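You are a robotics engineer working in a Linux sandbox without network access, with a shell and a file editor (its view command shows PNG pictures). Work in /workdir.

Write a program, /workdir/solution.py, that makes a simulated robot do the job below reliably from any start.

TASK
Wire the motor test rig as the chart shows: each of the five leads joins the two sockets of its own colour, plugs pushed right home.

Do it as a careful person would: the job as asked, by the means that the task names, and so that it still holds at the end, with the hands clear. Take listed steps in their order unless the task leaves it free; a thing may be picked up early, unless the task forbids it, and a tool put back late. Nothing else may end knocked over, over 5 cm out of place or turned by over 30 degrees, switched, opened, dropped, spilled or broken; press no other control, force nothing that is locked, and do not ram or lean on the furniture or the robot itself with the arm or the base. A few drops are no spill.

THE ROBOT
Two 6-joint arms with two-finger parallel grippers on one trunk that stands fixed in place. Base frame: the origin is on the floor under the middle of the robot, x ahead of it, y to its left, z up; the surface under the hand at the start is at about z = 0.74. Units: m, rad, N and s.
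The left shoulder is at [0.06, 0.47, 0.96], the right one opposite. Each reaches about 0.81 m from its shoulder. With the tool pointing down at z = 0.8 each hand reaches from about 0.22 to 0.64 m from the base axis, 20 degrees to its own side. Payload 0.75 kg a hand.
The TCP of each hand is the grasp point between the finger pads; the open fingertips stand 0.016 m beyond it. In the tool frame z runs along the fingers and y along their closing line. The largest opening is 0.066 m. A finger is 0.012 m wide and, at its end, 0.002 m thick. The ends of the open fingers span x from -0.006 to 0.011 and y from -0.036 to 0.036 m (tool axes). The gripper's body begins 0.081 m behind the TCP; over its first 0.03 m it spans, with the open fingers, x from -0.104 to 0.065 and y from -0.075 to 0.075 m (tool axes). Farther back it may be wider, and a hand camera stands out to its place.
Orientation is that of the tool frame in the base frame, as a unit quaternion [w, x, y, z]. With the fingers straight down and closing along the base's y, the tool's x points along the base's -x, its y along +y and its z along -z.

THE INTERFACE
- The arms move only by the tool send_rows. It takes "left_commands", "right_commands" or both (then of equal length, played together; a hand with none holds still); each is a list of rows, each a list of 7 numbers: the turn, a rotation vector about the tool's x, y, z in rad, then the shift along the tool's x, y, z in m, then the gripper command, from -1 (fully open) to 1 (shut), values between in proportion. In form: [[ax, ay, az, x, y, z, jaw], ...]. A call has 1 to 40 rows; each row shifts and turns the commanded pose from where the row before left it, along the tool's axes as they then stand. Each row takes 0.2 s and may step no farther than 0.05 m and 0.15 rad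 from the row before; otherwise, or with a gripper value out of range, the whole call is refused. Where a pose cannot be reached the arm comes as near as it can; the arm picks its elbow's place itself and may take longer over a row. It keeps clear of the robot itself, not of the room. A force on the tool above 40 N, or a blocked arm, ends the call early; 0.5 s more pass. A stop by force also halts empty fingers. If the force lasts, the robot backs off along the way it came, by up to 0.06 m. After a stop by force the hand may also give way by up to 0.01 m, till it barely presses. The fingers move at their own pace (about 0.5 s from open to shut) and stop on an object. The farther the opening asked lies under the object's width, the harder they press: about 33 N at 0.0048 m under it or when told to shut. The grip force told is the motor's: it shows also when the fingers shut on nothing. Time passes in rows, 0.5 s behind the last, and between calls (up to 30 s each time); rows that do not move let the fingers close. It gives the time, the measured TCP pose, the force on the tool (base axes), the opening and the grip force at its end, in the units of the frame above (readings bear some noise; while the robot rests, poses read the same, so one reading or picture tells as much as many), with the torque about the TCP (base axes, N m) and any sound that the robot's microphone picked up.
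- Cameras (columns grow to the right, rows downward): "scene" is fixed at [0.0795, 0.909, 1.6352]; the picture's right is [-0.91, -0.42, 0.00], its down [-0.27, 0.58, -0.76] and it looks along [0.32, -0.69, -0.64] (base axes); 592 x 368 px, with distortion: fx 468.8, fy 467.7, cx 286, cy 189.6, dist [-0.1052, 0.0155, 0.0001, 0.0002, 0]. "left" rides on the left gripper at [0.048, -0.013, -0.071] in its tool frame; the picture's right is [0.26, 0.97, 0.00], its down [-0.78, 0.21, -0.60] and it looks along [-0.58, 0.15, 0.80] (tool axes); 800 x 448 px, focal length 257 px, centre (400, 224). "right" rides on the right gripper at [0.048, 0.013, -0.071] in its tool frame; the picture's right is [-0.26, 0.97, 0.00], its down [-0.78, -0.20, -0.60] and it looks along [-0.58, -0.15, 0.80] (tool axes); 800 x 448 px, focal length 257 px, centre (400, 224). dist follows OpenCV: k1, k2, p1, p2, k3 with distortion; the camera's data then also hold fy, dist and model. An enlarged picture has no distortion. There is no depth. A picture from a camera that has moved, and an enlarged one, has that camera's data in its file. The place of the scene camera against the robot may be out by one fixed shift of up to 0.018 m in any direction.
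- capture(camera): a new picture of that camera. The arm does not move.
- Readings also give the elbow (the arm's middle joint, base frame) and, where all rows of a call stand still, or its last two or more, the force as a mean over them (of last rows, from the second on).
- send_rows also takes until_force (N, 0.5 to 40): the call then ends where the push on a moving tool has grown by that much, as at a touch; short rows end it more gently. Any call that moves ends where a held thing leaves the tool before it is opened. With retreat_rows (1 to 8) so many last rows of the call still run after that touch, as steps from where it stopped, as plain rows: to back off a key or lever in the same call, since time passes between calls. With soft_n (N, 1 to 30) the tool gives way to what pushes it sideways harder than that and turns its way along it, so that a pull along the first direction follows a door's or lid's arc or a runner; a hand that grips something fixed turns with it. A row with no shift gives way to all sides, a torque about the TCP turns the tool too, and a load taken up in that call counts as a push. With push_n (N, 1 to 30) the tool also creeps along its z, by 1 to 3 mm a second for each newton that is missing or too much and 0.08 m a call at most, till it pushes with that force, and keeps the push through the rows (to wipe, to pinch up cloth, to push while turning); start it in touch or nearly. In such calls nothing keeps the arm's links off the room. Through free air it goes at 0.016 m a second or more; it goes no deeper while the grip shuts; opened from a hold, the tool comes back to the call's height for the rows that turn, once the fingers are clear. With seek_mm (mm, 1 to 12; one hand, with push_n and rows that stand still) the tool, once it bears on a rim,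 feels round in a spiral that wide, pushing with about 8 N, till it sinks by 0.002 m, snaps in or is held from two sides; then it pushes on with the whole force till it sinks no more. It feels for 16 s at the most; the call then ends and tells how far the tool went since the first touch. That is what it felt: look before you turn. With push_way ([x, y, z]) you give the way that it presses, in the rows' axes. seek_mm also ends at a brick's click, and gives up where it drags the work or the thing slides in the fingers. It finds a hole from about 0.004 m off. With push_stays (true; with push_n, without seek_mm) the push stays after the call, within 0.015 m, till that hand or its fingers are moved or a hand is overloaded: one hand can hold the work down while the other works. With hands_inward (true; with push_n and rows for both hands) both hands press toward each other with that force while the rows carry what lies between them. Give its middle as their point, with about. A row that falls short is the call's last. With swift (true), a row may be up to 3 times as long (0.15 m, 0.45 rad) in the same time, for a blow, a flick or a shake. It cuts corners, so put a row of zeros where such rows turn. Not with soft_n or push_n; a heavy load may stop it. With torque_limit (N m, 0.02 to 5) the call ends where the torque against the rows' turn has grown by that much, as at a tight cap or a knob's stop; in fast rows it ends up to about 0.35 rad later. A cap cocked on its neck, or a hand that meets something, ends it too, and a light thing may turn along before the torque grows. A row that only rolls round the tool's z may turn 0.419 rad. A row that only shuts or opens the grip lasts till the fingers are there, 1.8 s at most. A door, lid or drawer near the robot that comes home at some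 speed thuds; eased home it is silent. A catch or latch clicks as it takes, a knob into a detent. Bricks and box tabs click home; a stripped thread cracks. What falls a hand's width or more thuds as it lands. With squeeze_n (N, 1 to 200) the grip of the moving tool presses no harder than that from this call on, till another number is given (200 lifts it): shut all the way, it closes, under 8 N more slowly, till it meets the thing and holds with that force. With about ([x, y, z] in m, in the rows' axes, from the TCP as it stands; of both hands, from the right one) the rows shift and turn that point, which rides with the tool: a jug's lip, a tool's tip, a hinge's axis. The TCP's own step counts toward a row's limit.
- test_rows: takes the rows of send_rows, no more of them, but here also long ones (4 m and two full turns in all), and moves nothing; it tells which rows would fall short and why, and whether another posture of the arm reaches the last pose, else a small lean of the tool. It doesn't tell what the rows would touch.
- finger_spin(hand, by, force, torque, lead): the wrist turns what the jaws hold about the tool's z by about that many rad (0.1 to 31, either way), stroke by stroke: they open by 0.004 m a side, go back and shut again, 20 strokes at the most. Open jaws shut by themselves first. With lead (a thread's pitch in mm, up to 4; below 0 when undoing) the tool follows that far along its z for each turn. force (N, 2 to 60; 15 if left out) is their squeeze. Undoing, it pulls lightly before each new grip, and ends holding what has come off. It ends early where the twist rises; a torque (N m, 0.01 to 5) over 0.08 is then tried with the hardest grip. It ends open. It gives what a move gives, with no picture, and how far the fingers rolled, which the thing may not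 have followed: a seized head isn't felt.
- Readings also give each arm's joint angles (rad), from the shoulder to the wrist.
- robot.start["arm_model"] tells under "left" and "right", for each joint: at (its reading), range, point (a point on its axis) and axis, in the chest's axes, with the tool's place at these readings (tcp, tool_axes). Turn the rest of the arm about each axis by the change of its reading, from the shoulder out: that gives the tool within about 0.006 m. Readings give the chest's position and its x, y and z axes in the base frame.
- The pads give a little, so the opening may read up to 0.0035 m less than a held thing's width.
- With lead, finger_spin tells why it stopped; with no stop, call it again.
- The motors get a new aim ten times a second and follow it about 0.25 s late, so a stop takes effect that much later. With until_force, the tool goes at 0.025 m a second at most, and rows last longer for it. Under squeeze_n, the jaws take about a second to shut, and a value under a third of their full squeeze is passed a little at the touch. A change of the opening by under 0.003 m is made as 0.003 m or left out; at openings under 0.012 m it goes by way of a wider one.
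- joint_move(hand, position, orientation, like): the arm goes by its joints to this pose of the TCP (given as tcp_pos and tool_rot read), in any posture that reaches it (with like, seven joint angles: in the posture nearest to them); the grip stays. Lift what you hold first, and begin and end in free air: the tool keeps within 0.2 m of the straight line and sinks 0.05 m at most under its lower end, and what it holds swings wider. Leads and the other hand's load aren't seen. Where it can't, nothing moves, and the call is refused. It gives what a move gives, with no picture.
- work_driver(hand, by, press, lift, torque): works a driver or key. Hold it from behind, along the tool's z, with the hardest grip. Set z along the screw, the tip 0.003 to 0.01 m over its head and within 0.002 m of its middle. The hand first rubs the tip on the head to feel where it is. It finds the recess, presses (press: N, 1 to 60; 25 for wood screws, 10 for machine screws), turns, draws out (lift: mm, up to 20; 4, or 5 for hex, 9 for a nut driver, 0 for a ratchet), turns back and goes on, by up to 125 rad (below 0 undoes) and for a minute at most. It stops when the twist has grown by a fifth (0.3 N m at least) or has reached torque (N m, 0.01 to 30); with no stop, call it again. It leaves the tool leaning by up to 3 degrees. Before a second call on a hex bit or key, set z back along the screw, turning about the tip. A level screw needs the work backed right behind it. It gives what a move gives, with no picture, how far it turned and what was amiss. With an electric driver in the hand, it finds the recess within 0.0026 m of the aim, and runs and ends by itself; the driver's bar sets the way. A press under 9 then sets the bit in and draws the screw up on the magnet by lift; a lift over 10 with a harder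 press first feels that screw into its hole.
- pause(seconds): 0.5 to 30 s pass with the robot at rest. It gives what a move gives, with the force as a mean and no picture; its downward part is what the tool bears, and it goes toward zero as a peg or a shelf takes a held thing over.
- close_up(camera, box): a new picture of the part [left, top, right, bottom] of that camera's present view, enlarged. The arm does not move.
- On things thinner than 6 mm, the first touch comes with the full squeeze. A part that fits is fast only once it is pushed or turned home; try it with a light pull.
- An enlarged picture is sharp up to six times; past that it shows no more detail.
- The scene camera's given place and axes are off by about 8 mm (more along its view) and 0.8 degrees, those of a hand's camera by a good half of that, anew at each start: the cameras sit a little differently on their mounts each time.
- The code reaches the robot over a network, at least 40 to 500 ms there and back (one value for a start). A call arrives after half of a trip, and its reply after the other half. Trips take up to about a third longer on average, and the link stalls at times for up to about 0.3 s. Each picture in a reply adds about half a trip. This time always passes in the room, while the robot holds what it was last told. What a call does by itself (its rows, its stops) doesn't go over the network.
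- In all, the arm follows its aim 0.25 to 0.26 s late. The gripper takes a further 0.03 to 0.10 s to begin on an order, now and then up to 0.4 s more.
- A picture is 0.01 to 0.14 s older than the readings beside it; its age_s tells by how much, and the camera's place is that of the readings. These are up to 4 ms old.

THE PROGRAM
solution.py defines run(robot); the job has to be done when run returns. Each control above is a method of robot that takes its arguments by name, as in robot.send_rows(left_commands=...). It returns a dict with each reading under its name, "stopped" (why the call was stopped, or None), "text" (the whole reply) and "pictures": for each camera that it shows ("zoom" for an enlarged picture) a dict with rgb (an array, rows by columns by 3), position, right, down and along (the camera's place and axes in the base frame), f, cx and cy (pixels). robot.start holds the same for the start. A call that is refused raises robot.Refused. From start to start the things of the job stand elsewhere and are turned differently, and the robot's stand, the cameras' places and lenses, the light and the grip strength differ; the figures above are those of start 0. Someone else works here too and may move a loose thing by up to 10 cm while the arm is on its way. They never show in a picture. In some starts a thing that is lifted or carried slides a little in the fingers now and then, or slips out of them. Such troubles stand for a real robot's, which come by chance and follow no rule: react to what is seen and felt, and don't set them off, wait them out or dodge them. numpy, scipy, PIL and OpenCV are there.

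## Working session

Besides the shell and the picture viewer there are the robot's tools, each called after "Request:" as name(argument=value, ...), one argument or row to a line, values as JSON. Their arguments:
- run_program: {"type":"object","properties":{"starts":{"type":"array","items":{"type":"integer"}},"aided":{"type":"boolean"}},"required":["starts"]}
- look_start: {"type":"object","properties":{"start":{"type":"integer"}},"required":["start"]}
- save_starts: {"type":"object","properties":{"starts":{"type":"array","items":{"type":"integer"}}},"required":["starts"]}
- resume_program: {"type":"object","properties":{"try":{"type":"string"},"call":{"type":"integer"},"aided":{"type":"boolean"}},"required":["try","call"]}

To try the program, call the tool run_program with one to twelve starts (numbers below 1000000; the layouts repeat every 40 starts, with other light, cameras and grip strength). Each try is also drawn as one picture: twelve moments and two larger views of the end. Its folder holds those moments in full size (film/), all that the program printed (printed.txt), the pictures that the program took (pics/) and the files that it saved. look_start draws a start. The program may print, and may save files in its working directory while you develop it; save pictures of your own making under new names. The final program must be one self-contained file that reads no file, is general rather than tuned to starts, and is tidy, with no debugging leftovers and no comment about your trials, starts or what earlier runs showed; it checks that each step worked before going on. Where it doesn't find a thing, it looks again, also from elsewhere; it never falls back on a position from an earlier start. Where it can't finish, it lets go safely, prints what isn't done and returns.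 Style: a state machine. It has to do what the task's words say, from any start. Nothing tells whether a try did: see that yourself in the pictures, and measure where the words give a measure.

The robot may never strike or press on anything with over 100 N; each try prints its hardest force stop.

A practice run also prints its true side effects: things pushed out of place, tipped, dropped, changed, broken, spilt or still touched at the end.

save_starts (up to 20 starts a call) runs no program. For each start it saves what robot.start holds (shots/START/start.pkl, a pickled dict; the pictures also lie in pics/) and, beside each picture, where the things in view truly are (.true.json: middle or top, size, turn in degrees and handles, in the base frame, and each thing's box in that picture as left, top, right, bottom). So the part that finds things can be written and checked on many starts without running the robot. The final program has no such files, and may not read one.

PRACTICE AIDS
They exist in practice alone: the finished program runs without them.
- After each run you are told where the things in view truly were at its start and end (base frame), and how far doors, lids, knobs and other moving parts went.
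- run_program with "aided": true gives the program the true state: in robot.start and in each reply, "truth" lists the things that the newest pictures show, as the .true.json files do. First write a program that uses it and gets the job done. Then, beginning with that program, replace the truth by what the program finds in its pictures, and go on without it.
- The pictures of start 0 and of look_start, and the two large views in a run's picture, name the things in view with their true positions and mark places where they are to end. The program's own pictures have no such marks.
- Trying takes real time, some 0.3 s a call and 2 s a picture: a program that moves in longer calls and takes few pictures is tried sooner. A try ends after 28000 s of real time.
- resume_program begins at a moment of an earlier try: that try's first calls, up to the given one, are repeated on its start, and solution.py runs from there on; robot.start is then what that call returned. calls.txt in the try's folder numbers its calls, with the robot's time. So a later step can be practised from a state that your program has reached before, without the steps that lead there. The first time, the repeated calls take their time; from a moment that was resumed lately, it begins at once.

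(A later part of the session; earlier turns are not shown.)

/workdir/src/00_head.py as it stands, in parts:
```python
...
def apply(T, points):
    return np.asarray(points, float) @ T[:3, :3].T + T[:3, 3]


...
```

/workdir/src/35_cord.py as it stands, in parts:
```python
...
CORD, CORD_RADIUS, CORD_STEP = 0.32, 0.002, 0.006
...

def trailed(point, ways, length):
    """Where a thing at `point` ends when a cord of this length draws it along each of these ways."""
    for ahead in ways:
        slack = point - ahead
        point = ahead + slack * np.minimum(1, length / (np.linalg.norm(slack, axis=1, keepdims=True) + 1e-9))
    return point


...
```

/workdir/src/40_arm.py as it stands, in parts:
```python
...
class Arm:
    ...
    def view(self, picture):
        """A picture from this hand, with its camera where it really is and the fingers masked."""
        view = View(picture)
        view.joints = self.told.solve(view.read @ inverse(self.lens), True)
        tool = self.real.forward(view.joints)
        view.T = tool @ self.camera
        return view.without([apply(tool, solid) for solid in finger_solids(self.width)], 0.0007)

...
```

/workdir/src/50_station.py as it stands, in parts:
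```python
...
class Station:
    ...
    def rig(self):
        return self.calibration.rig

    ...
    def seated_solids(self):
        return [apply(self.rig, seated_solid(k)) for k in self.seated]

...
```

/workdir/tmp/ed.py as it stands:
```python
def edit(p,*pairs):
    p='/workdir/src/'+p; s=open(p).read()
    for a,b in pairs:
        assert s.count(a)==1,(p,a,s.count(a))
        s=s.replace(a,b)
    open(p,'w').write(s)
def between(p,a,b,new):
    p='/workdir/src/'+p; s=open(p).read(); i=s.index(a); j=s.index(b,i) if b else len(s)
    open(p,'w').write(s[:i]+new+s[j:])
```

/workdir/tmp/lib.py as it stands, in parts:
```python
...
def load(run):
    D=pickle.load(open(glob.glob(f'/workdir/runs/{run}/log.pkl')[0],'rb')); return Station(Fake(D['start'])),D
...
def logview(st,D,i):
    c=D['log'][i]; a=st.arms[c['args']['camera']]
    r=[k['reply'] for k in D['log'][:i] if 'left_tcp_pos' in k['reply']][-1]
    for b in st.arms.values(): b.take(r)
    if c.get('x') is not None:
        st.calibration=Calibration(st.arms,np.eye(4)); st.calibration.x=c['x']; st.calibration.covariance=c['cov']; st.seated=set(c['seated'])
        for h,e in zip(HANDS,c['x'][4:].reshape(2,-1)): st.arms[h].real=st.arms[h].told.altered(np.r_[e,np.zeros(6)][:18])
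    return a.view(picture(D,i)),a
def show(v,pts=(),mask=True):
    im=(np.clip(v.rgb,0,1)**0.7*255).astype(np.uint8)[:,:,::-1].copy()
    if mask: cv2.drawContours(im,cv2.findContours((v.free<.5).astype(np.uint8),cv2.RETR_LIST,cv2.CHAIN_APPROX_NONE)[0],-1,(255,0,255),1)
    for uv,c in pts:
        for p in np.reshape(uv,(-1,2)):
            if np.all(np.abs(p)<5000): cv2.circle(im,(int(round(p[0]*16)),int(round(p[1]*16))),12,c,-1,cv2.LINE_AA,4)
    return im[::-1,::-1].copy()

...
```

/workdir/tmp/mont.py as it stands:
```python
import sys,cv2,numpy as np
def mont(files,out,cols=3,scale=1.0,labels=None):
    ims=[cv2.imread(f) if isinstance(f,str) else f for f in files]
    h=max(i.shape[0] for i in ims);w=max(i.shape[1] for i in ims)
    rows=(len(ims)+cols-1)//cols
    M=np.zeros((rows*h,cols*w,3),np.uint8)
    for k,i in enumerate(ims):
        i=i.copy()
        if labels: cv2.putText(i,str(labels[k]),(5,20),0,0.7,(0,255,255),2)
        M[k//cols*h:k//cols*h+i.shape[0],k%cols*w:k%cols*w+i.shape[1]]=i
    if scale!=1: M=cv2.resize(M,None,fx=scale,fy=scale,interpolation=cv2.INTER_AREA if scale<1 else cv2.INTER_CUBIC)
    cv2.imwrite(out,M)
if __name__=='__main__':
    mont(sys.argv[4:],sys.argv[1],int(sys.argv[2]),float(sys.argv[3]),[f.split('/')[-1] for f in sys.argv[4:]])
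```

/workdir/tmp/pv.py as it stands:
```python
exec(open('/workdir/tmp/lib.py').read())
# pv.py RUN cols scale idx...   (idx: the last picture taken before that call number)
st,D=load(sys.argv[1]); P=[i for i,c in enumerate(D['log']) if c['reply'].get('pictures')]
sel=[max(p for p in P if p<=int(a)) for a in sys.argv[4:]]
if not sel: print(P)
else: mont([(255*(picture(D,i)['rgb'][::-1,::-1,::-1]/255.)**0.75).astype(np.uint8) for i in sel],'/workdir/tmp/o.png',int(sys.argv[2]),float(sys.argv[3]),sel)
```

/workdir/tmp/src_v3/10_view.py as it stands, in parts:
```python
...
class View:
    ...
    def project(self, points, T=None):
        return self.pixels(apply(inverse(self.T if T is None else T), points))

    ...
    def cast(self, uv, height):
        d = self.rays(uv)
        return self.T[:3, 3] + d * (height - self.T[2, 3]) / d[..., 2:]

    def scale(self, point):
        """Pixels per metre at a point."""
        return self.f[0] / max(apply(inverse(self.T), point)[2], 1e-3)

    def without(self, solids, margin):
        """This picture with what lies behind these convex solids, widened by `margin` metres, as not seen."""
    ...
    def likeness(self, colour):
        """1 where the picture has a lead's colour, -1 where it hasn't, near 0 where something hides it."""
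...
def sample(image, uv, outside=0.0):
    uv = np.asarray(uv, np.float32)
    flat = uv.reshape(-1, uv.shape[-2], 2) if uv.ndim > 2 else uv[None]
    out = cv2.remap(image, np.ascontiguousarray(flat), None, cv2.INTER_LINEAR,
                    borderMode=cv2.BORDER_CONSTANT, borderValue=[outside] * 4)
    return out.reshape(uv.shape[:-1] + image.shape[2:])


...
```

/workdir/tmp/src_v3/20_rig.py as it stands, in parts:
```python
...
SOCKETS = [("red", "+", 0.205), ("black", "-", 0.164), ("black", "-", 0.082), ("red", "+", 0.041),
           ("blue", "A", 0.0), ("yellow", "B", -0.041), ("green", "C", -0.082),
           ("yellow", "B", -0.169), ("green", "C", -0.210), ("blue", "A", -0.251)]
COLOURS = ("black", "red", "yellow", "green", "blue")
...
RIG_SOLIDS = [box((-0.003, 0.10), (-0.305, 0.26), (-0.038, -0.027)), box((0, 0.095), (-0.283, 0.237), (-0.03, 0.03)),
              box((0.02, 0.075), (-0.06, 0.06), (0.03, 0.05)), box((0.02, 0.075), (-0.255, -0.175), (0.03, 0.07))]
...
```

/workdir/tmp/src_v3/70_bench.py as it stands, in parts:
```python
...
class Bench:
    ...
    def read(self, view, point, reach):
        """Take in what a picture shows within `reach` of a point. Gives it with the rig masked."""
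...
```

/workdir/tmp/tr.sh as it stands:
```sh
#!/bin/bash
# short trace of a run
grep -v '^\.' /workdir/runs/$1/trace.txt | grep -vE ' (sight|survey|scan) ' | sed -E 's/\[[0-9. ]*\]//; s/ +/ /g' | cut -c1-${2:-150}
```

View /workdir/tmp/o.png

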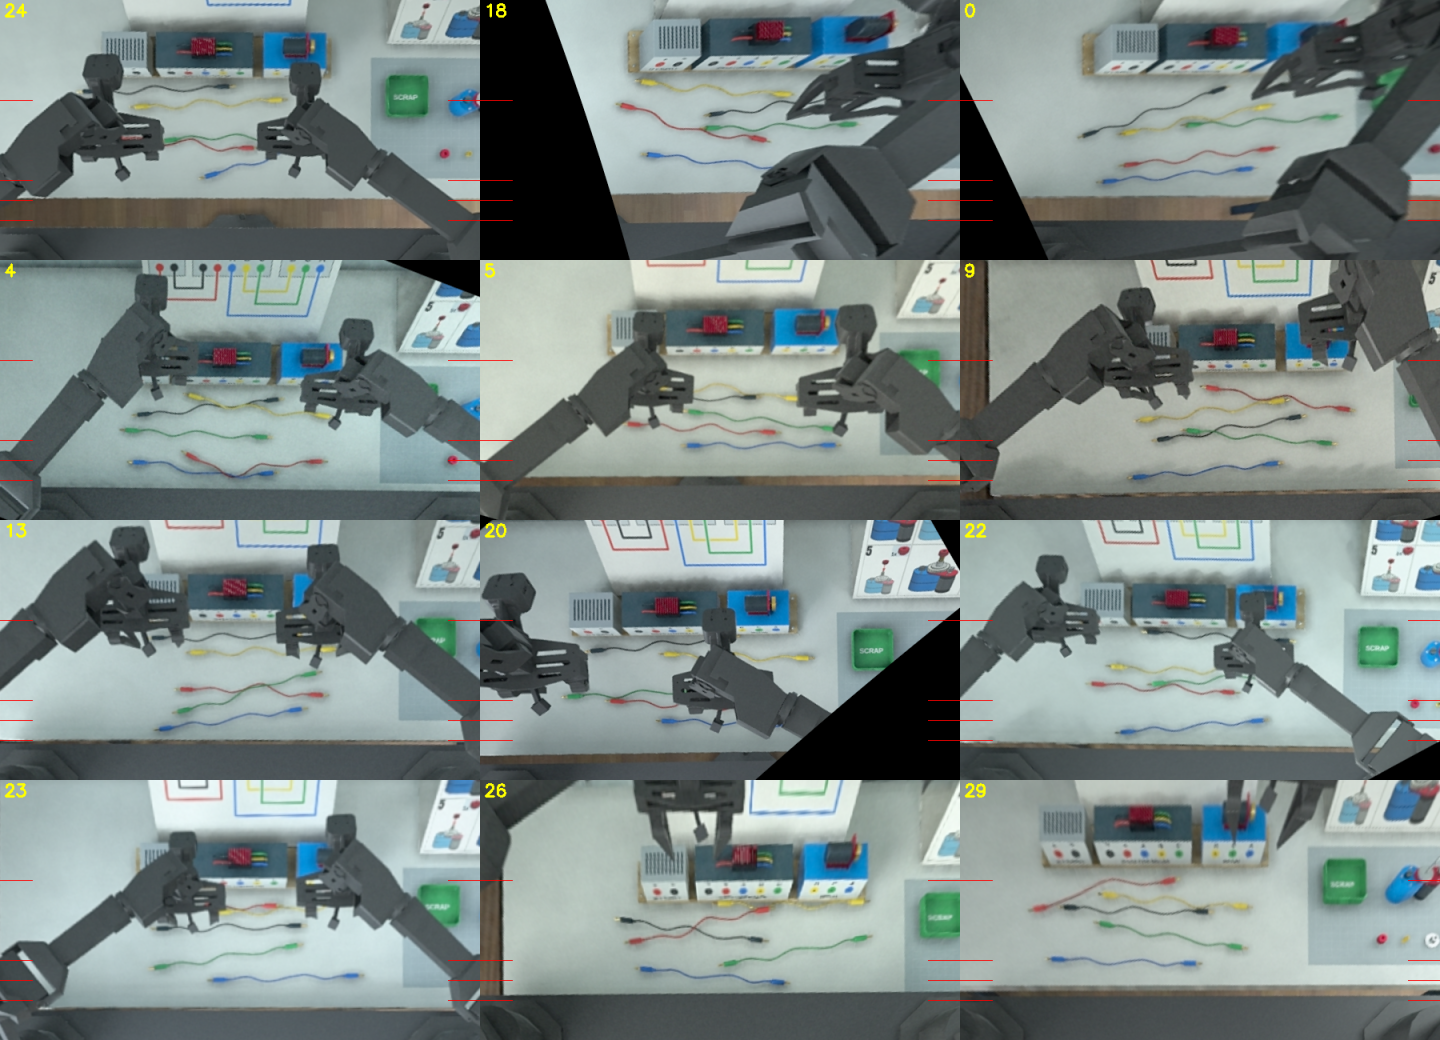

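```bash
cd /workdir && cat > tmp/e2.py <<'E'
exec(open('/workdir/tmp/lib.py').read())
for r in sorted(glob.glob('/workdir/runs/01[89]_*')):
    run=os.path.basename(r); st,D=load(run); E=[]
    for i,c in enumerate(D['log']):
        if c['name']=='close_up' and c.get('x') is not None and len(E)<6:
            cam=c['reply']['pictures']['zoom']['position']
            if cam[0]>0.36 or cam[2]<0.88: continue
            v,a=logview(st,D,i)
            xs=np.arange(0.33,0.12,-0.001); ys=cam[1]+np.arange(-0.1,0.1,0.004)
            P=np.stack(np.broadcast_arrays(xs[:,None],ys,st.table),-1); uv=v.project(P)
            ok=sample(v.free,uv)>0.5; w=np.where(ok,sample(v.rgb.min(2),uv),np.nan)
            rows=ok.sum(1)>15
            if rows.sum()<40: continue
            prof=np.nanmedian(w[rows],1); d=prof[:-4]-prof[4:]
            if d.max()>0.08: E.append(xs[rows][d.argmax()+2]-st.rig[0,3])
    print(run,'rig %.3f'%st.rig[0,3] if st.calibration else '',np.round(E,3))
E
python3 tmp/e2.py 2>&1 | grep -v Warn
```

```text
018_start0 rig 0.547 [-0.292 -0.293 -0.293 -0.296 -0.294 -0.293]
018_start10 rig 0.496 [-0.289 -0.291 -0.294 -0.294 -0.204 -0.291]
018_start14 rig 0.547 [-0.29  -0.291 -0.293 -0.294 -0.292 -0.295]
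018_start15 rig 0.546 [-0.293 -0.293 -0.293 -0.294 -0.293 -0.293]
018_start16 rig 0.546 [-0.295 -0.294 -0.295 -0.293 -0.291 -0.238]
018_start17 rig 0.546 [-0.294 -0.294 -0.293]
018_start18 rig 0.541 [-0.296 -0.294 -0.293 -0.292 -0.297 -0.294]
018_start19 rig 0.493 [-0.192 -0.292 -0.292 -0.292 -0.171 -0.17 ]
018_start20 rig 0.499 [-0.291 -0.291 -0.294 -0.296 -0.294 -0.292]
018_start21 rig 0.544 [-0.293 -0.293 -0.295 -0.293 -0.293]
018_start8 rig 0.549 [-0.292 -0.292 -0.293 -0.292 -0.293]
018_start9 rig 0.501 [-0.176 -0.23  -0.292 -0.29  -0.293 -0.29 ]
019_start13 rig 0.492 [-0.192 -0.294 -0.294 -0.178 -0.293 -0.291]
019_start18 rig 0.540 [-0.296 -0.294 -0.293 -0.291 -0.293 -0.292]
019_start20 rig 0.498 [-0.291 -0.18  -0.294 -0.294 -0.295 -0.293]
019_start22 rig 0.495 [-0.29  -0.291 -0.292 -0.293 -0.293 -0.294]
019_start23 rig 0.492 [-0.193 -0.209 -0.213 -0.293 -0.291 -0.18 ]
019_start24 rig 0.550 [-0.292 -0.292 -0.293 -0.294 -0.293 -0.293]
019_start25 rig 0.498 [-0.293 -0.209 -0.293 -0.294 -0.194 -0.207]
019_start26 rig 0.448 [-0.261 -0.261 -0.197 -0.141 -0.167 -0.165]
019_start29 rig 0.545 [-0.285 -0.287 -0.291 -0.244 -0.245 -0.256]
019_start4 rig 0.445 [-0.261 -0.261 -0.2   -0.123 -0.262 -0.193]
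019_start5 rig 0.490 [-0.188 -0.29  -0.169 -0.17  -0.185 -0.293]
019_start9 rig 0.500 [-0.176 -0.231 -0.289 -0.292 -0.289 -0.291]
```

```bash
cd /workdir && grep -v "black.* 0\.[0-5]" runs/019_start24/trace.txt | sed -n '1,140p' | grep -E "saw blue|scan|take|fetch|pinch" | cut -c1-260; python3 tmp/pv.py 019_start24 3 0.6 160 162 166 170 172 174
```

```text
.34   saw blue 408.7 -261.3 -73 0.99
.38   saw blue 405.7 -253.5 -69 0.44
.40   saw blue 408.9 -259.6 -73 1.07
.48   saw blue 311.0 54.3 107 1.0
.51   saw blue 310.9 56.3 107 0.98
57 scan [('green', '390.1 -173.6', np.float64(0.95), np.float64(0.12)), ('blue', '408.9 -259.6', np.float64(1.07), np.float64(0.0)), ('yellow', '496.9 -101.7', np.float64(1.07), np.float64(0.0)), ('black', '529.1 25.7', np.float64(0.91), np.float64(0.0)), ('re
57 take black 514.5 355.0 93 -> 1 left 17 -8  [0. 0. 0. 0.]
90 take yellow 497.2 -102.7 -87 -> 7 right 17 16  [0. 0. 0. 0.]
.125   saw blue 408.0 -259.8 -73 1.06
125 take green 389.3 -173.8 -90 -> 8 right 22 0  [0.12 0.12 0.12 0.12]
.158   saw blue 408.5 -262.8 -82 0.04
.166   saw blue 543.6 -236.8 -95 0.89
166 fetch blue 543.6 -236.8
.168   saw blue 543.5 -236.7 -95 0.99
.170   saw blue 543.4 -236.9 -95 0.87
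.172   saw blue 543.8 -237.1 -96 0.7
.174   saw blue 339.7 -29.0 130 0.79
174   fetch cost 2.3 least 0.9 23
182   pinch right 425.6 -109.6 heading -35 tilt 15 off -0.2 0.4 -0.1 w 0.002 to 303.6 -37.2
.188   saw blue 430.6 -148.3 -12 0.96
.192   saw blue 430.3 -149.3 -12 1.07
```

View /workdir/tmp/o.png

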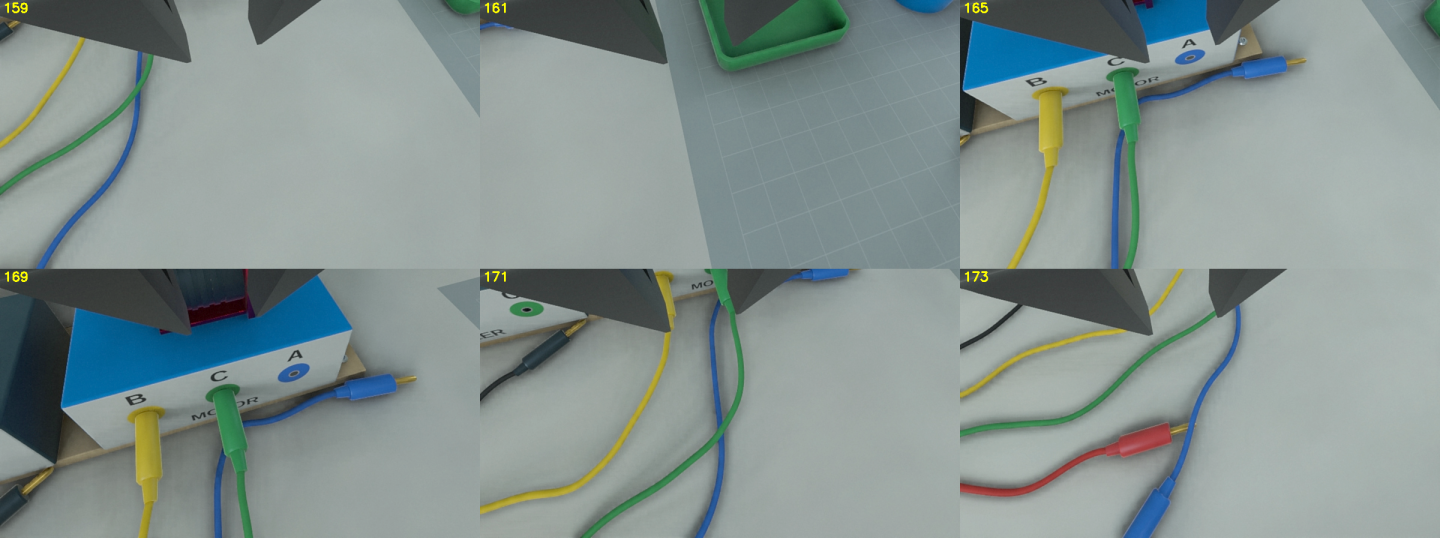

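```bash
cd /workdir && sed -n '/^276 take/,/^289 gone/p' runs/019_start24/trace.txt | grep -E "saw black 5[0-9][0-9]" | cut -c1-100; tmp/tr.sh 019_start29 210 | grep -vE "line |socket|  in " | cut -c1-210; cat runs/019_start29/printed.txt | cut -c1-200
```

```text
.281   saw black 535.5 -16.2 -58 0.74
.286   saw black 535.5 -16.3 -58 0.74
60 take red 511.0 67.5 -77 -> 3 left 17 8 
68 grip 19 off 2.0 -2.0 0.7 w 0.0098
83 MISS -3.7 -0.5 -0.5 |0.3 -0.2 -1.0 |0.6 -0.2 -1.0 |0.6 -0.1 -0.7 |1.3 -0.5 -1.0 |1.4 -0.4 -1.1
99 in -3.5 -0.7 0.2 |-1.6 -0.6 0.0 |-1.5 -0.5 0.0 |-1.5 -0.2 0.0 |-1.2 -0.1 -0.2 |3.6 0.4 0.3
107 push 5.6/17 7.0/22 7.1/28 7.1/26 7.9/23 Z14.6/23 on15.4/38 snap 15.3 -0.2 2.5
115 take yellow 472.5 215.7 86 -> 5 left 22 -8 
123 grip 16 off 0.1 -0.1 1.4 w 0.0098
137 in -4.6 0.2 0.1 |0.2 -0.8 -0.1 |0.9 -0.4 -0.4 |1.0 -0.4 -0.7 |5.0 0.0 -0.6
143 STOP head pan, tilt: [0.405, 1.061] | stops so far: 1, the hardest at 40 N | stopped in row 6 (left hand): the force on the tool passed its limit at 40 N (the readings are from after the stop); the commande
144 push 9.4/16 9.8/28 10.4/31 10.7/33 10.9/27 y13.0/28 NO SNAP 12.9 -0.9 -1.1
153 push 14.0/8 14.7/15 15.1/29 17.8/19 on19.4/31 snap 19.2 -0.7 -2.2
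159 take black 438.7 312.9 90 -> 1 left 22 0 
167 grip 19 off -1.5 1.6 -0.1 w 0.0098
180 in -4.3 -0.5 -0.5 |-0.0 -0.3 0.8 |2.1 0.5 0.8 |4.2 0.1 0.5
186 push 6.2/15 10.3/15 12.3/24 16.5/21 on16.8/30 snap 16.6 -0.2 0.4
192 take green 397.9 223.2 81 -> 6 left 27 0 
200 grip 19 off -1.2 0.4 -0.3 w 0.0098
213 in -4.1 -0.6 -0.1 |-0.1 0.1 -0.4 |2.8 0.2 0.5 |4.0 0.6 0.5
219 push 5.5/18 10.3/10 11.8/26 16.0/23 on16.3/32 snap 16.3 0.7 1.1
225 take black 424.9 30.6 -80 -> 2 left 22 0 
233 grip 19 off 2.8 -0.5 -0.2 w 0.0098
246 in -4.5 0.4 -0.3 |1.0 0.3 0.5 |2.8 0.2 0.4 |4.5 0.2 0.2
252 push 8.1/12 11.3/17 12.5/24 16.5/20 on16.7/30 snap 16.8 -0.3 0.1
258 search red
264 fetch red 314.4 223.8
268 fetch cost 0.6 least 0.6 21
276 pinch left 349.6 219.8 heading 179 tilt 15 off -1.4 0.7 -3.8 w 0.0019 to 380.5 264.7
278 drawn w 0.0019
280 search red
282 fetch red 345.2 270.6
286 fetch cost 2.5 least 0.8 21
294 pinch left 420.6 213.9 heading -87 tilt 15 off 1.9 -0.3 -2.3 w 0.0017 to 415.5 79.8
304 take yellow 441.9 -122.6 -62 -> 7 right 22 8 
312 grip 19 off 0.3 -1.7 -0.5 w 0.0103
326 in -4.0 0.3 -0.2 |-0.6 -0.4 -0.2 |0.8 1.0 -0.4 |0.9 1.4 -0.5 |4.3 0.5 -0.1
332 STOP head pan, tilt: [0.405, 1.061] | stops so far: 2, the hardest at 40 N | stopped in row 2 (right hand): the force on the tool passed its limit at 40 N (the readings are from after the stop); the command
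333 push 8.4/16 10.2/30 10.4/27 10.6/22 11.0/31 Z16.3/29 snap 16.7 -0.3 1.1
340 fetch red 413.6 266.7
344 fetch cost 3.7 least 3.7 21
352 pinch left 419.9 231.6 heading 108 tilt 15 off 0.4 -0.6 -3.9 w 0.0014 to 353.8 149.2
354 drawn w 0.0014
358 take green 336.8 238.4 136 -> 8 left 12 16 relay 
366 grip 19 off -1.3 1.4 0.0 w 0.0101
367 lay 355.9 69.8 46
376 take green 349.7 78.6 84 -> 8 right 27 0 
385 grip 19 off -1.1 -1.2 -0.7 w 0.0098
423 lay 434.9 -77.9 1
432 fetch green 445.0 -48.0
441 fetch cost 500.0 least 1000.0 0
441 fetch green 444.9 -48.6
451 fetch cost 500.0 least 1000.0 0
451 fetch green 444.9 -48.5
461 fetch cost 500.0 least 1000.0 0
461 take green 444.7 -48.6 3 -> 8 right 22 8 
470 grip 19 off 0.3 -0.5 0.6 w 0.0103
485 in -3.5 0.2 -1.7 |-0.2 0.4 0.3 |2.4 -0.2 0.8 |3.9 0.2 0.9
493 push 5.6/9 9.1/9 9.6/26 10.4/30 11.5/31 p17.6/13 on17.9/32 snap 18.1 -0.3 1.7
500 take blue 306.8 337.8 72 -> 4 left 22 0 
508 grip 19 off -0.7 0.8 -0.9 w 0.0098
523 in -3.8 -1.4 -0.2 |-2.0 -1.3 0.4 |0.5 -1.3 -0.5 |4.1 0.0 0.4
532 push 5.3/15 8.6/20 10.9/27 12.2/32 12.6/34 p14.7/16 y18.0/22 on18.0/35 snap 17.2 -0.4 -0.5
541 take blue 267.7 -15.8 -113 -> 9 right 17 -16 
550 grip 19 off 1.2 1.7 0.1 w 0.0101
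566 MISS -3.9 0.4 -0.8 |-1.7 2.2 -0.7 |0.6 2.0 -0.2 |0.7 2.3 -0.3 |0.7 2.5 -0.5 |0.7 2.8 -0.6
582 in -3.4 0.7 0.4 |-2.0 0.8 0.0 |-1.7 0.9 0.2 |-1.3 1.0 0.3 |-1.1 1.3 0.3 |6.7 0.4 1.3
588 push 7.5/18 8.2/20 9.6/28 13.7/23 on14.0/31 snap 13.6 0.3 2.1
595 take red 437.1 224.1 155 -> 0 left 12 -16 
603 grip 19 off -0.1 -0.4 0.5 w 0.0103
626 in -2.6 -0.4 -0.1 |-0.1 -0.7 -0.4 |0.0 -0.6 -0.4 |-0.0 -0.3 -0.5 |0.1 -0.1 -1.0 |6.8 -0.1 0.2
634 push 8.4/17 8.6/22 9.5/26 10.0/24 10.6/29 p17.6/16 on17.8/29 snap 17.5 -0.7 0.6
673 END [0, 1, 2, 3, 4, 5, 6, 7, 8, 9] picks 15 troubles 2
push: stopped in row 6 (left hand): the force on the tool passed its limit at 40 N (the readings are from after the stop); the commanded pose is now the measured one
fetch: the arm is held back
recover: the arm is held back
push: stopped in row 2 (right hand): the force on the tool passed its limit at 40 N (the readings are from after the stop); the commanded pose is now the measured one
seated 10 picks 15 troubles 2 real 1773 cpu 30
```

View /workdir/runs/019_start29/film.png

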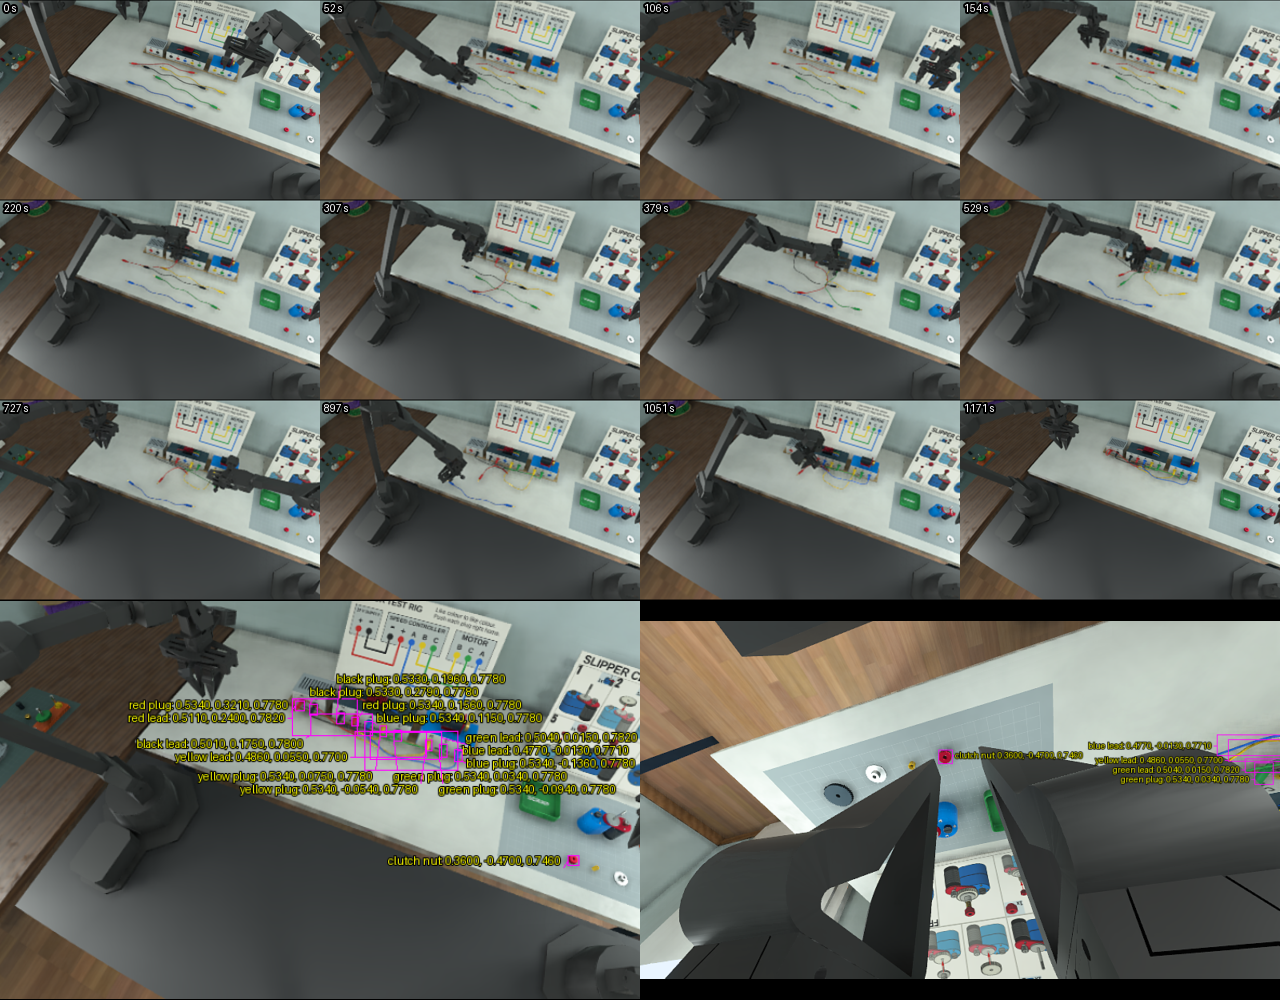

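```bash
cd /workdir && cat > tmp/e3.py <<'E'
exec(open('/workdir/tmp/lib.py').read())
for r in sorted(glob.glob('/workdir/runs/'+sys.argv[1])):
    run=os.path.basename(r); D=pickle.load(open(r+'/log.pkl','rb')); x=[c['x'] for c in D['log'] if c.get('x') is not None][-1]; last={}
    for c in D['log'][-30:]:
        for t in c['reply'].get('truth') or []:
            if t['name'].endswith('lead'): last[t['name'].split()[0]]=np.array(t['centre'])
    s=''
    for col in COLOURS:
        if col in last:
            y=np.mean([k[2] for k in SOCKETS if k[0]==col]); d=last[col]-[x[1],x[2]+y,0.74]
            s+=' %s %4.0f %4.0f %2.0f%s|'%(col[:3],*(d*1000),'*' if d[2]>0.031 else ' ')
    print(run.ljust(12),s)
E
python3 tmp/e3.py '01[789]_*'
```

```text
017_start1    bla -101    5 21 | red  -96    2 25 | yel  -98    5 19 | gre  -93   21 21 | blu  -70   -2 36*|
017_start11   bla  -98   -4 19 | red  -97    0 25 | yel  -72  -39 30 | gre -103    3 29 | blu  -71   -3 37*|
017_start12   bla  -95  -16 19 | red  -93   -1 28 | yel  -94    3 20 | gre  -97    4 22 | blu  -67   -2 33*|
017_start2    bla  -92    1 20 | red  -89    1 26 | yel  -90   -0 17 | gre  -91    1 22 | blu  -62   -3 34*|
017_start27   bla  -81  -49 23 | red  -87  -31 24 | yel  -73   39 30 | gre -103   -8 20 | blu  -72   -7 37*|
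017_start28   bla  -97   -3 20 | red  -92   -1 24 | yel  -84  -12 18 | gre  -94    6 21 | blu  -66   -2 34*|
017_start3    bla  -99   -5 20 | red  -96   -3 24 | yel  -96    9 20 | gre  -95    5 22 | blu  -70   -6 35*|
017_start7    bla  -85   24 22 | red  -86    3 27 | yel  -89   11 18 | gre  -90    9 22 | blu  -63    5 34*|
018_start0    bla -102   -0 21 | red  -97    1 25 | yel -100   -0 20 | gre -100    1 23 | blu  -70   -3 35*|
018_start10   bla -103    1 17 | red  -95    0 23 | yel  -52   23 27 | gre -100   -8 22 | blu  -70    1 27 |
018_start14   bla  -97   11 29 | red  -97   -3 23 | yel -100   -5 19 | gre -101   -2 23 | blu  -72   -6 35*|
018_start15   bla -102   -4 18 | red  -73  -35 29 | yel  -80   32 19 | gre -101    2 25 | blu  -70   -2 31*|
018_start16   bla -102   -0 20 | red  -97    3 25 | yel  -77   -1 27 | gre  -41  -30 16 | blu  -71    1 34*|
018_start17   bla -103   -3 19 | red  -97    3 25 | yel  -98   -2 21 | gre -100    3 21 | blu  -70    0 35*|
018_start18   bla  -97    7 18 | red  -93    6 24 | yel  -94   13 28 | gre  -96    8 24 | blu  -39   -8 38*|
018_start19   bla  -99    4 25 | red  -91    5 21 | yel  -95   -2 20 | gre  -95   12 25 | blu  -66   -1 36*|
018_start20   bla -101   -8 20 | red  -97   -0 26 | yel  -90   22 20 | gre  -90   11 20 | blu  -67   -7 38*|
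018_start21   bla  -87   20 18 | red  -81   22 21 | yel  -84   22 17 | gre  -90   12 19 | blu  -66   -2 31*|
018_start8    bla -104    2 20 | red -100    1 26 | yel -103   -5 20 | gre -103    2 21 | blu  -73   -1 32*|
018_start9    bla  -52   50 37*| red  -57  -23 39*| yel  -76   49 36*| gre  -54   67 42*| blu  -62    4 38*|
019_start13   bla  -98   -2 19 | red  -93    3 23 | yel  -88    8 21 | gre  -93   14 22 | blu  -68    2 35*|
019_start18   bla -100    8 25 | red  -92    5 25 | yel  -93    9 19 | gre  -92    1 19 | blu  -64    4 36*|
019_start20   bla  -99    0 20 | red  -98   -2 24 | yel  -97    6 20 | gre -102    3 18 | blu  -72   -4 34*|
019_start22   bla -160  -58 26 | red -126  -44 14 | yel -102   38 11 | gre  -97   -2 19 | blu  -69   -4 33*|
019_start23   bla  -97    6 18 | red  -93    3 22 | yel  -91   12 16 | gre  -97    8 22 | blu  -68    3 34*|
019_start24   bla -104   -0 20 | red  -99   -0 22 | yel  -88  -32 23 | gre  -95  -10 22 | blu  -65    6 38*|
019_start25   bla -104   -1 20 | red  -99    3 25 | yel -101   -1 19 | gre  -86   22 31*| blu  -76    0 34*|
019_start26   bla  -99   -4 20 | red  -98   -1 20 | yel -103   -7 22 | gre -100    0 18 | blu  -74   -4 35*|
019_start29   bla  -45  -73 40*| red  -35   -8 42*| yel  -60   35 30 | gre  -42   36 42*| blu  -69  -12 31*|
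019_start4    bla  -66  -43 20 | red  -89   10 25 | yel  -72   39 22 | gre  -98    3 17 | blu  -62   -7 36*|
019_start5    bla  -97   -1 25 | red  -92    1 29 | yel  -94   -1 19 | gre  -94    0 22 | blu  -65   -3 35*|
019_start9    bla -107   10 21 | red  -98    7 26 | yel -100   25 21 | gre -104   10 22 | blu  -75    7 35*|
```

```bash
cd /workdir && cp -r src tmp/src_v4 && cat > tmp/p1.py <<'E'
exec(open('tmp/ed.py').read())
edit('src/35_cord.py',('''def trailed(point, ways, length):
    """Where a thing at `point` ends when a cord of this length draws it along each of these ways."""
    for ahead in ways:
        slack = point - ahead
        point = ahead + slack * np.minimum(1, length / (np.linalg.norm(slack, axis=1, keepdims=True) + 1e-9))
    return point
''','''def crossings(view, table):
    """Where a picture shows one lead cut in two by another that lies over it: (lower, upper, point)."""
    width = 2 * CORD_RADIUS * view.scale(view.cast([view.width / 2, view.height / 2], table))
    reach, pieces, found = np.ones((2 * round(1.4 * width) + 1,) * 2), {}, []
    for colour in COLOURS:
        _, labels, sizes, _ = cv2.connectedComponentsWithStats((view.likeness(colour) > 0).astype(np.uint8))
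        pieces[colour] = np.where(sizes[labels, cv2.CC_STAT_AREA] > 2.5 * width ** 2, labels, 0).astype(np.float32)
    for lower, labels in pieces.items():
        between = cv2.dilate(labels, reach) > cv2.erode(np.where(labels > 0, labels, 1e6), reach)
        for upper in set(COLOURS) - {lower}:
            _, _, sizes, middles = cv2.connectedComponentsWithStats((between & (pieces[upper] > 0)).astype(np.uint8))
            found += [(lower, upper, view.cast(uv, table))
                      for uv, size in zip(middles[1:], sizes[1:, cv2.CC_STAT_AREA]) if size > 0.7 * width ** 2]
    return found


def trailed(point, ways, length):
    """Where a thing at `point` ends when a cord of this length is led along each of these ways.
    The cord draws it and, being stiff, also pushes it."""
    least = 0.7 * min(length, np.linalg.norm(point - ways[0, 0]))
    for ahead in ways:
        distance = np.linalg.norm(point - ahead, axis=1, keepdims=True) + 1e-9
        point = point + (point - ahead) * (np.clip(distance, least, length) / distance - 1)
    return point
'''))
E
python3 tmp/p1.py && cat > tmp/e4.py <<'E'
exec(open('/workdir/tmp/lib.py').read())
ims=[];lab=[]; import random; random.seed(int(sys.argv[1]))
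for run in sys.argv[2:]:
    st,D=load(run); C=[i for i,c in enumerate(D['log']) if c['name']=='close_up' and c['reply']['pictures']['zoom']['position'][2]>0.93 and abs(c['reply']['pictures']['zoom']['position'][1]-0.05)<0.2 and c['reply']['pictures']['zoom']['position'][0]>0.3]
    for i in random.sample(C,min(3,len(C))):
        v,a=logview(st,D,i); v=v.without([apply(st.rig,s) for s in RIG_SOLIDS]+st.seated_solids(),0)
        t=time.time(); F=crossings(v,st.table); im=show(v)
        for lo,up,p in F:
            u=(np.array([v.width,v.height])-v.project(p)).astype(int); cv2.circle(im,tuple(u),16,(255,0,255),2); cv2.putText(im,up[:3]+'/'+lo[:3],tuple(u+[16,-10+20*(COLOURS.index(up)%2)]),0,0.8,(128,0,128),2)
        ims.append(im); lab.append(i)
mont(ims,'/workdir/tmp/o.png',3,0.6,lab)
E
python3 tmp/e4.py 1 019_start29 019_start4 019_start22 018_start9
```

```text
Traceback (most recent call last):
  File "/workdir/tmp/p1.py", line 2, in <module>
    edit('src/35_cord.py',('''def trailed(point, ways, length):
    ~~~~^^^^^^^^^^^^^^^^^^^^^^^^^^^^^^^^^^^^^^^^^^^^^^^^^^^^^^^
  File "<string>", line 2, in edit
FileNotFoundError: [Errno 2] No such file or directory: '/workdir/src/src/35_cord.py'
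```

View /workdir/tmp/o.png

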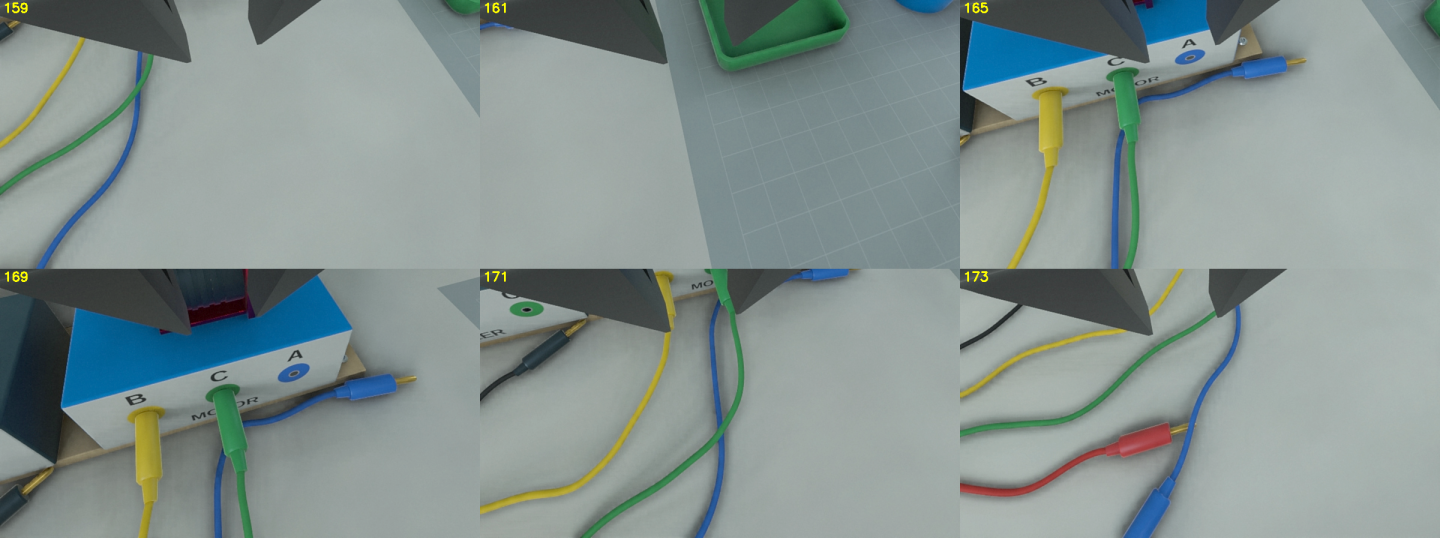

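```bash
cd /workdir && sed -i "s#'src/35#'35#" tmp/p1.py && python3 tmp/p1.py && cat > tmp/e4.py <<'E'
exec(open('/workdir/tmp/lib.py').read())
ims=[];lab=[]; import random; random.seed(int(sys.argv[1]))
for run in sys.argv[2:]:
    st,D=load(run); C=[i for i,c in enumerate(D['log']) if c['name']=='close_up' and c['reply']['pictures']['zoom']['position'][2]>0.93 and abs(c['reply']['pictures']['zoom']['position'][1]-0.05)<0.2 and c['reply']['pictures']['zoom']['position'][0]>0.3]
    for i in random.sample(C,min(3,len(C))):
        v,a=logview(st,D,i); v=v.without([apply(st.rig,s) for s in RIG_SOLIDS]+st.seated_solids(),0)
        t=time.time(); F=crossings(v,st.table); im=show(v)
        for lo,up,p in F:
            u=(np.array([v.width,v.height])-v.project(p)).astype(int); cv2.circle(im,tuple(u),16,(255,0,255),2); cv2.putText(im,up[:3]+'/'+lo[:3],tuple(u+[16,-10+20*(COLOURS.index(up)%2)]),0,0.8,(128,0,128),2)
        ims.append(im); lab.append(i)
mont(ims,'/workdir/tmp/o.png',3,0.6,lab)
E
python3 tmp/e4.py 1 019_start29 019_start4 019_start22 018_start9
```

```text
(no output)
```

View /workdir/tmp/o.png

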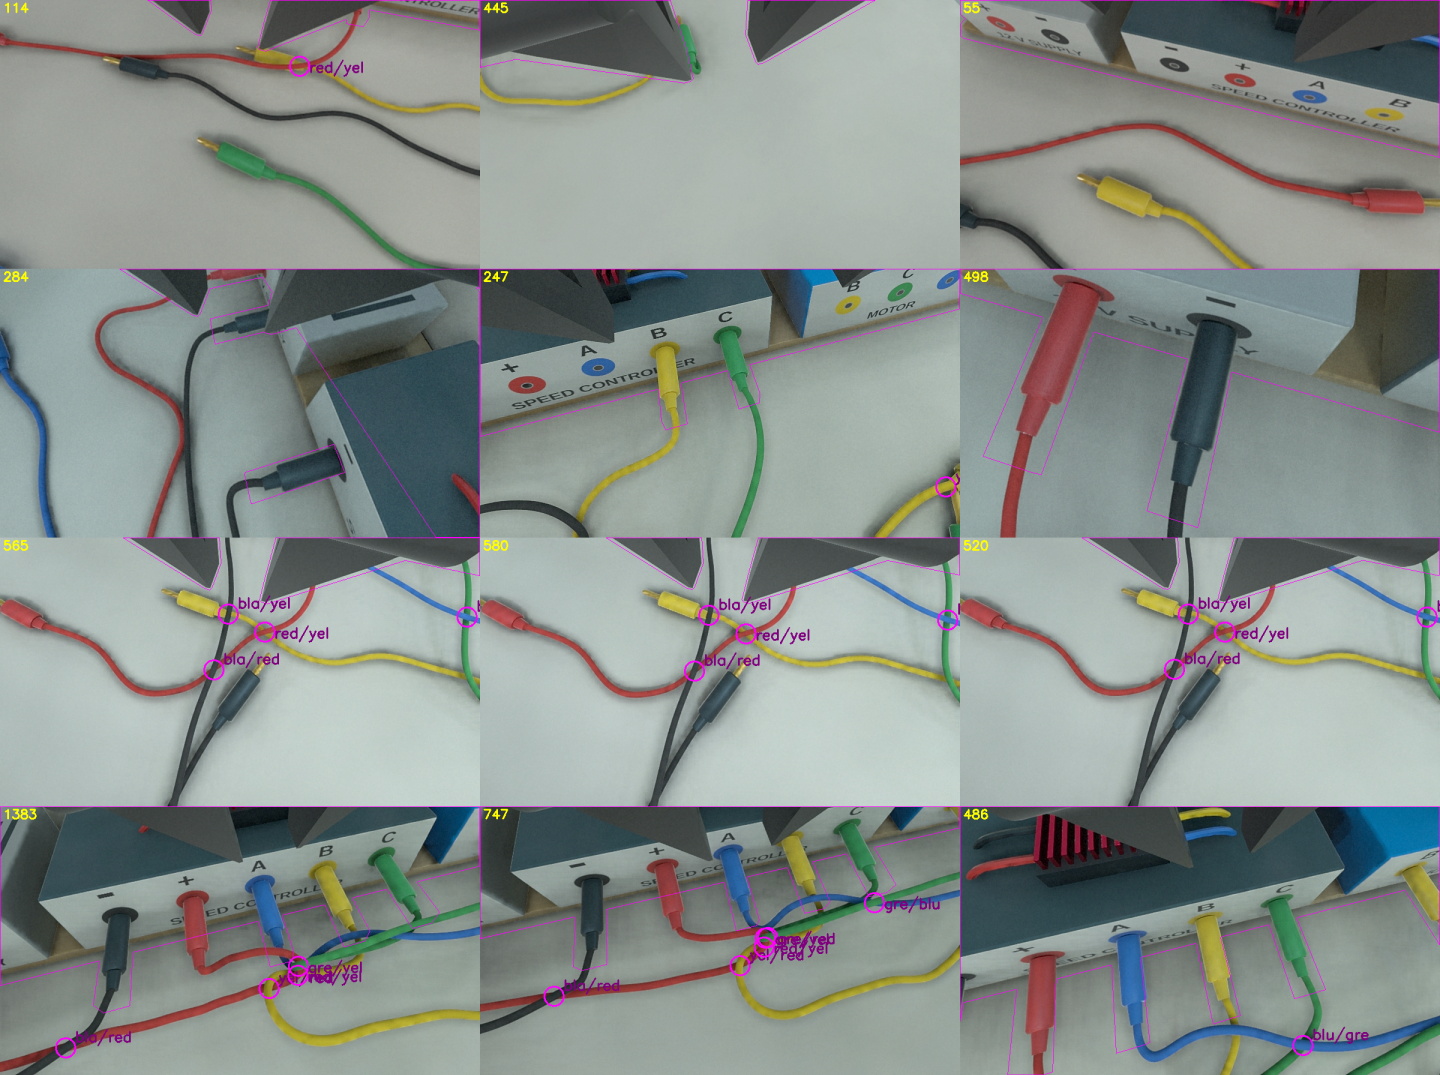

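```bash
cd /workdir && cat runs/01[789]_*/trace.txt | grep -E "^[0-9]+   push" | python3 -c "
import sys,re,collections
tried=collections.Counter(); won=collections.Counter(); n=0; plain=0
for l in sys.stdin:
    n+=1; r=re.findall(r' ([pyYZ])\d',l); ok='NO SNAP' not in l
    for x in r: tried[x]+=1
    if r and ok: won[r[-1]]+=1
    plain+=ok and not r
print(n,plain,{k:(won[k],tried[k]) for k in tried})
"; cat tmp/ev.py; cat tmp/build.sh
```

```text
329 263 {'y': (12, 25), 'p': (28, 36), 'Z': (9, 21), 'Y': (6, 16)}
import sys,re,glob
# compact event list: clean pick+seat cycles are shortened
for run in sys.argv[1:]:
  for d in sorted(glob.glob('/workdir/runs/'+run)):
    L=[re.sub(r'\s+',' ',re.sub(r'\[[^\]]*\]','',l)).strip() for l in open(d+'/trace.txt') if not l.startswith('.')]
    L=[l for l in L if not re.match(r'\d+ (sight|survey|scan)',l)]
    groups=[]
    for l in L:
        if re.match(r'\d+ (take|fetch [a-z]+ [0-9N]|search|END)',l) and 'fetch cost' not in l or not groups: groups.append([l])
        else: groups[-1].append(l)
    out=[]
    for g in groups:
        kinds=[l.split()[1] for l in g]; w=g[0].split()
        core=[k for k in kinds if k!='socket']
        if core==['take','grip','line','in','push'] and 'NO SNAP' not in ' '.join(g) and all(float(l.split()[3])>0.7 and float(l.split()[4])<=1.2 for l in g if l.split()[1]=='socket'): out.append(w[2][:3]+w[7])
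        elif core==['fetch','fetch','pinch','drawn'] and float(g[3].split()[-1])>0: out.append('F'+w[2][:3]+('?' if w[3]=='None' else ''))
        elif core==['search']: out.append('s')
        else:
            s=[]
            for l in g:
                w=l.split(); k=w[1]
                if k=='line': s.append('line(p%s %s tip %s)'%(w[7],w[8],','.join(w[-3:])) if abs(int(w[7]))>6 or float(w[8])<0.6 else 'line')
                elif k=='in': s.append('in')
                elif k=='MISS': s.append('MISS')
                elif k=='push': s.append('push' if 'NO SNAP' not in l else 'NOSNAP(%s)'%w[-3])
                elif k=='socket':
                    if not(float(w[3])>0.7 and float(w[4])<=1.2): s.append(l)
                elif k=='STOP': s.append(w[0]+' STOP '+(' '.join(w[2:]).split('|')[-1])[:90])
                else: s.append(l if k in('take','fetch','search','END') and 'cost' not in l else ' '.join(w[1:]))
            out.append('\n  '+'; '.join(s)+'\n  ')
    print('==',d.split('/')[-1],re.sub(r'\n\s*\n','\n',' '.join(out)).rstrip())
#!/bin/bash
# usage: build.sh [experiment.py]
cd /workdir
if [ -n "$1" ]; then cat $(ls src/[0-8]*.py) tmp/explib.py $1 > solution.py; else cat src/*.py > solution.py; fi
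python3 -c "import ast;ast.parse(open('/workdir/solution.py').read())" && wc -l solution.py
```

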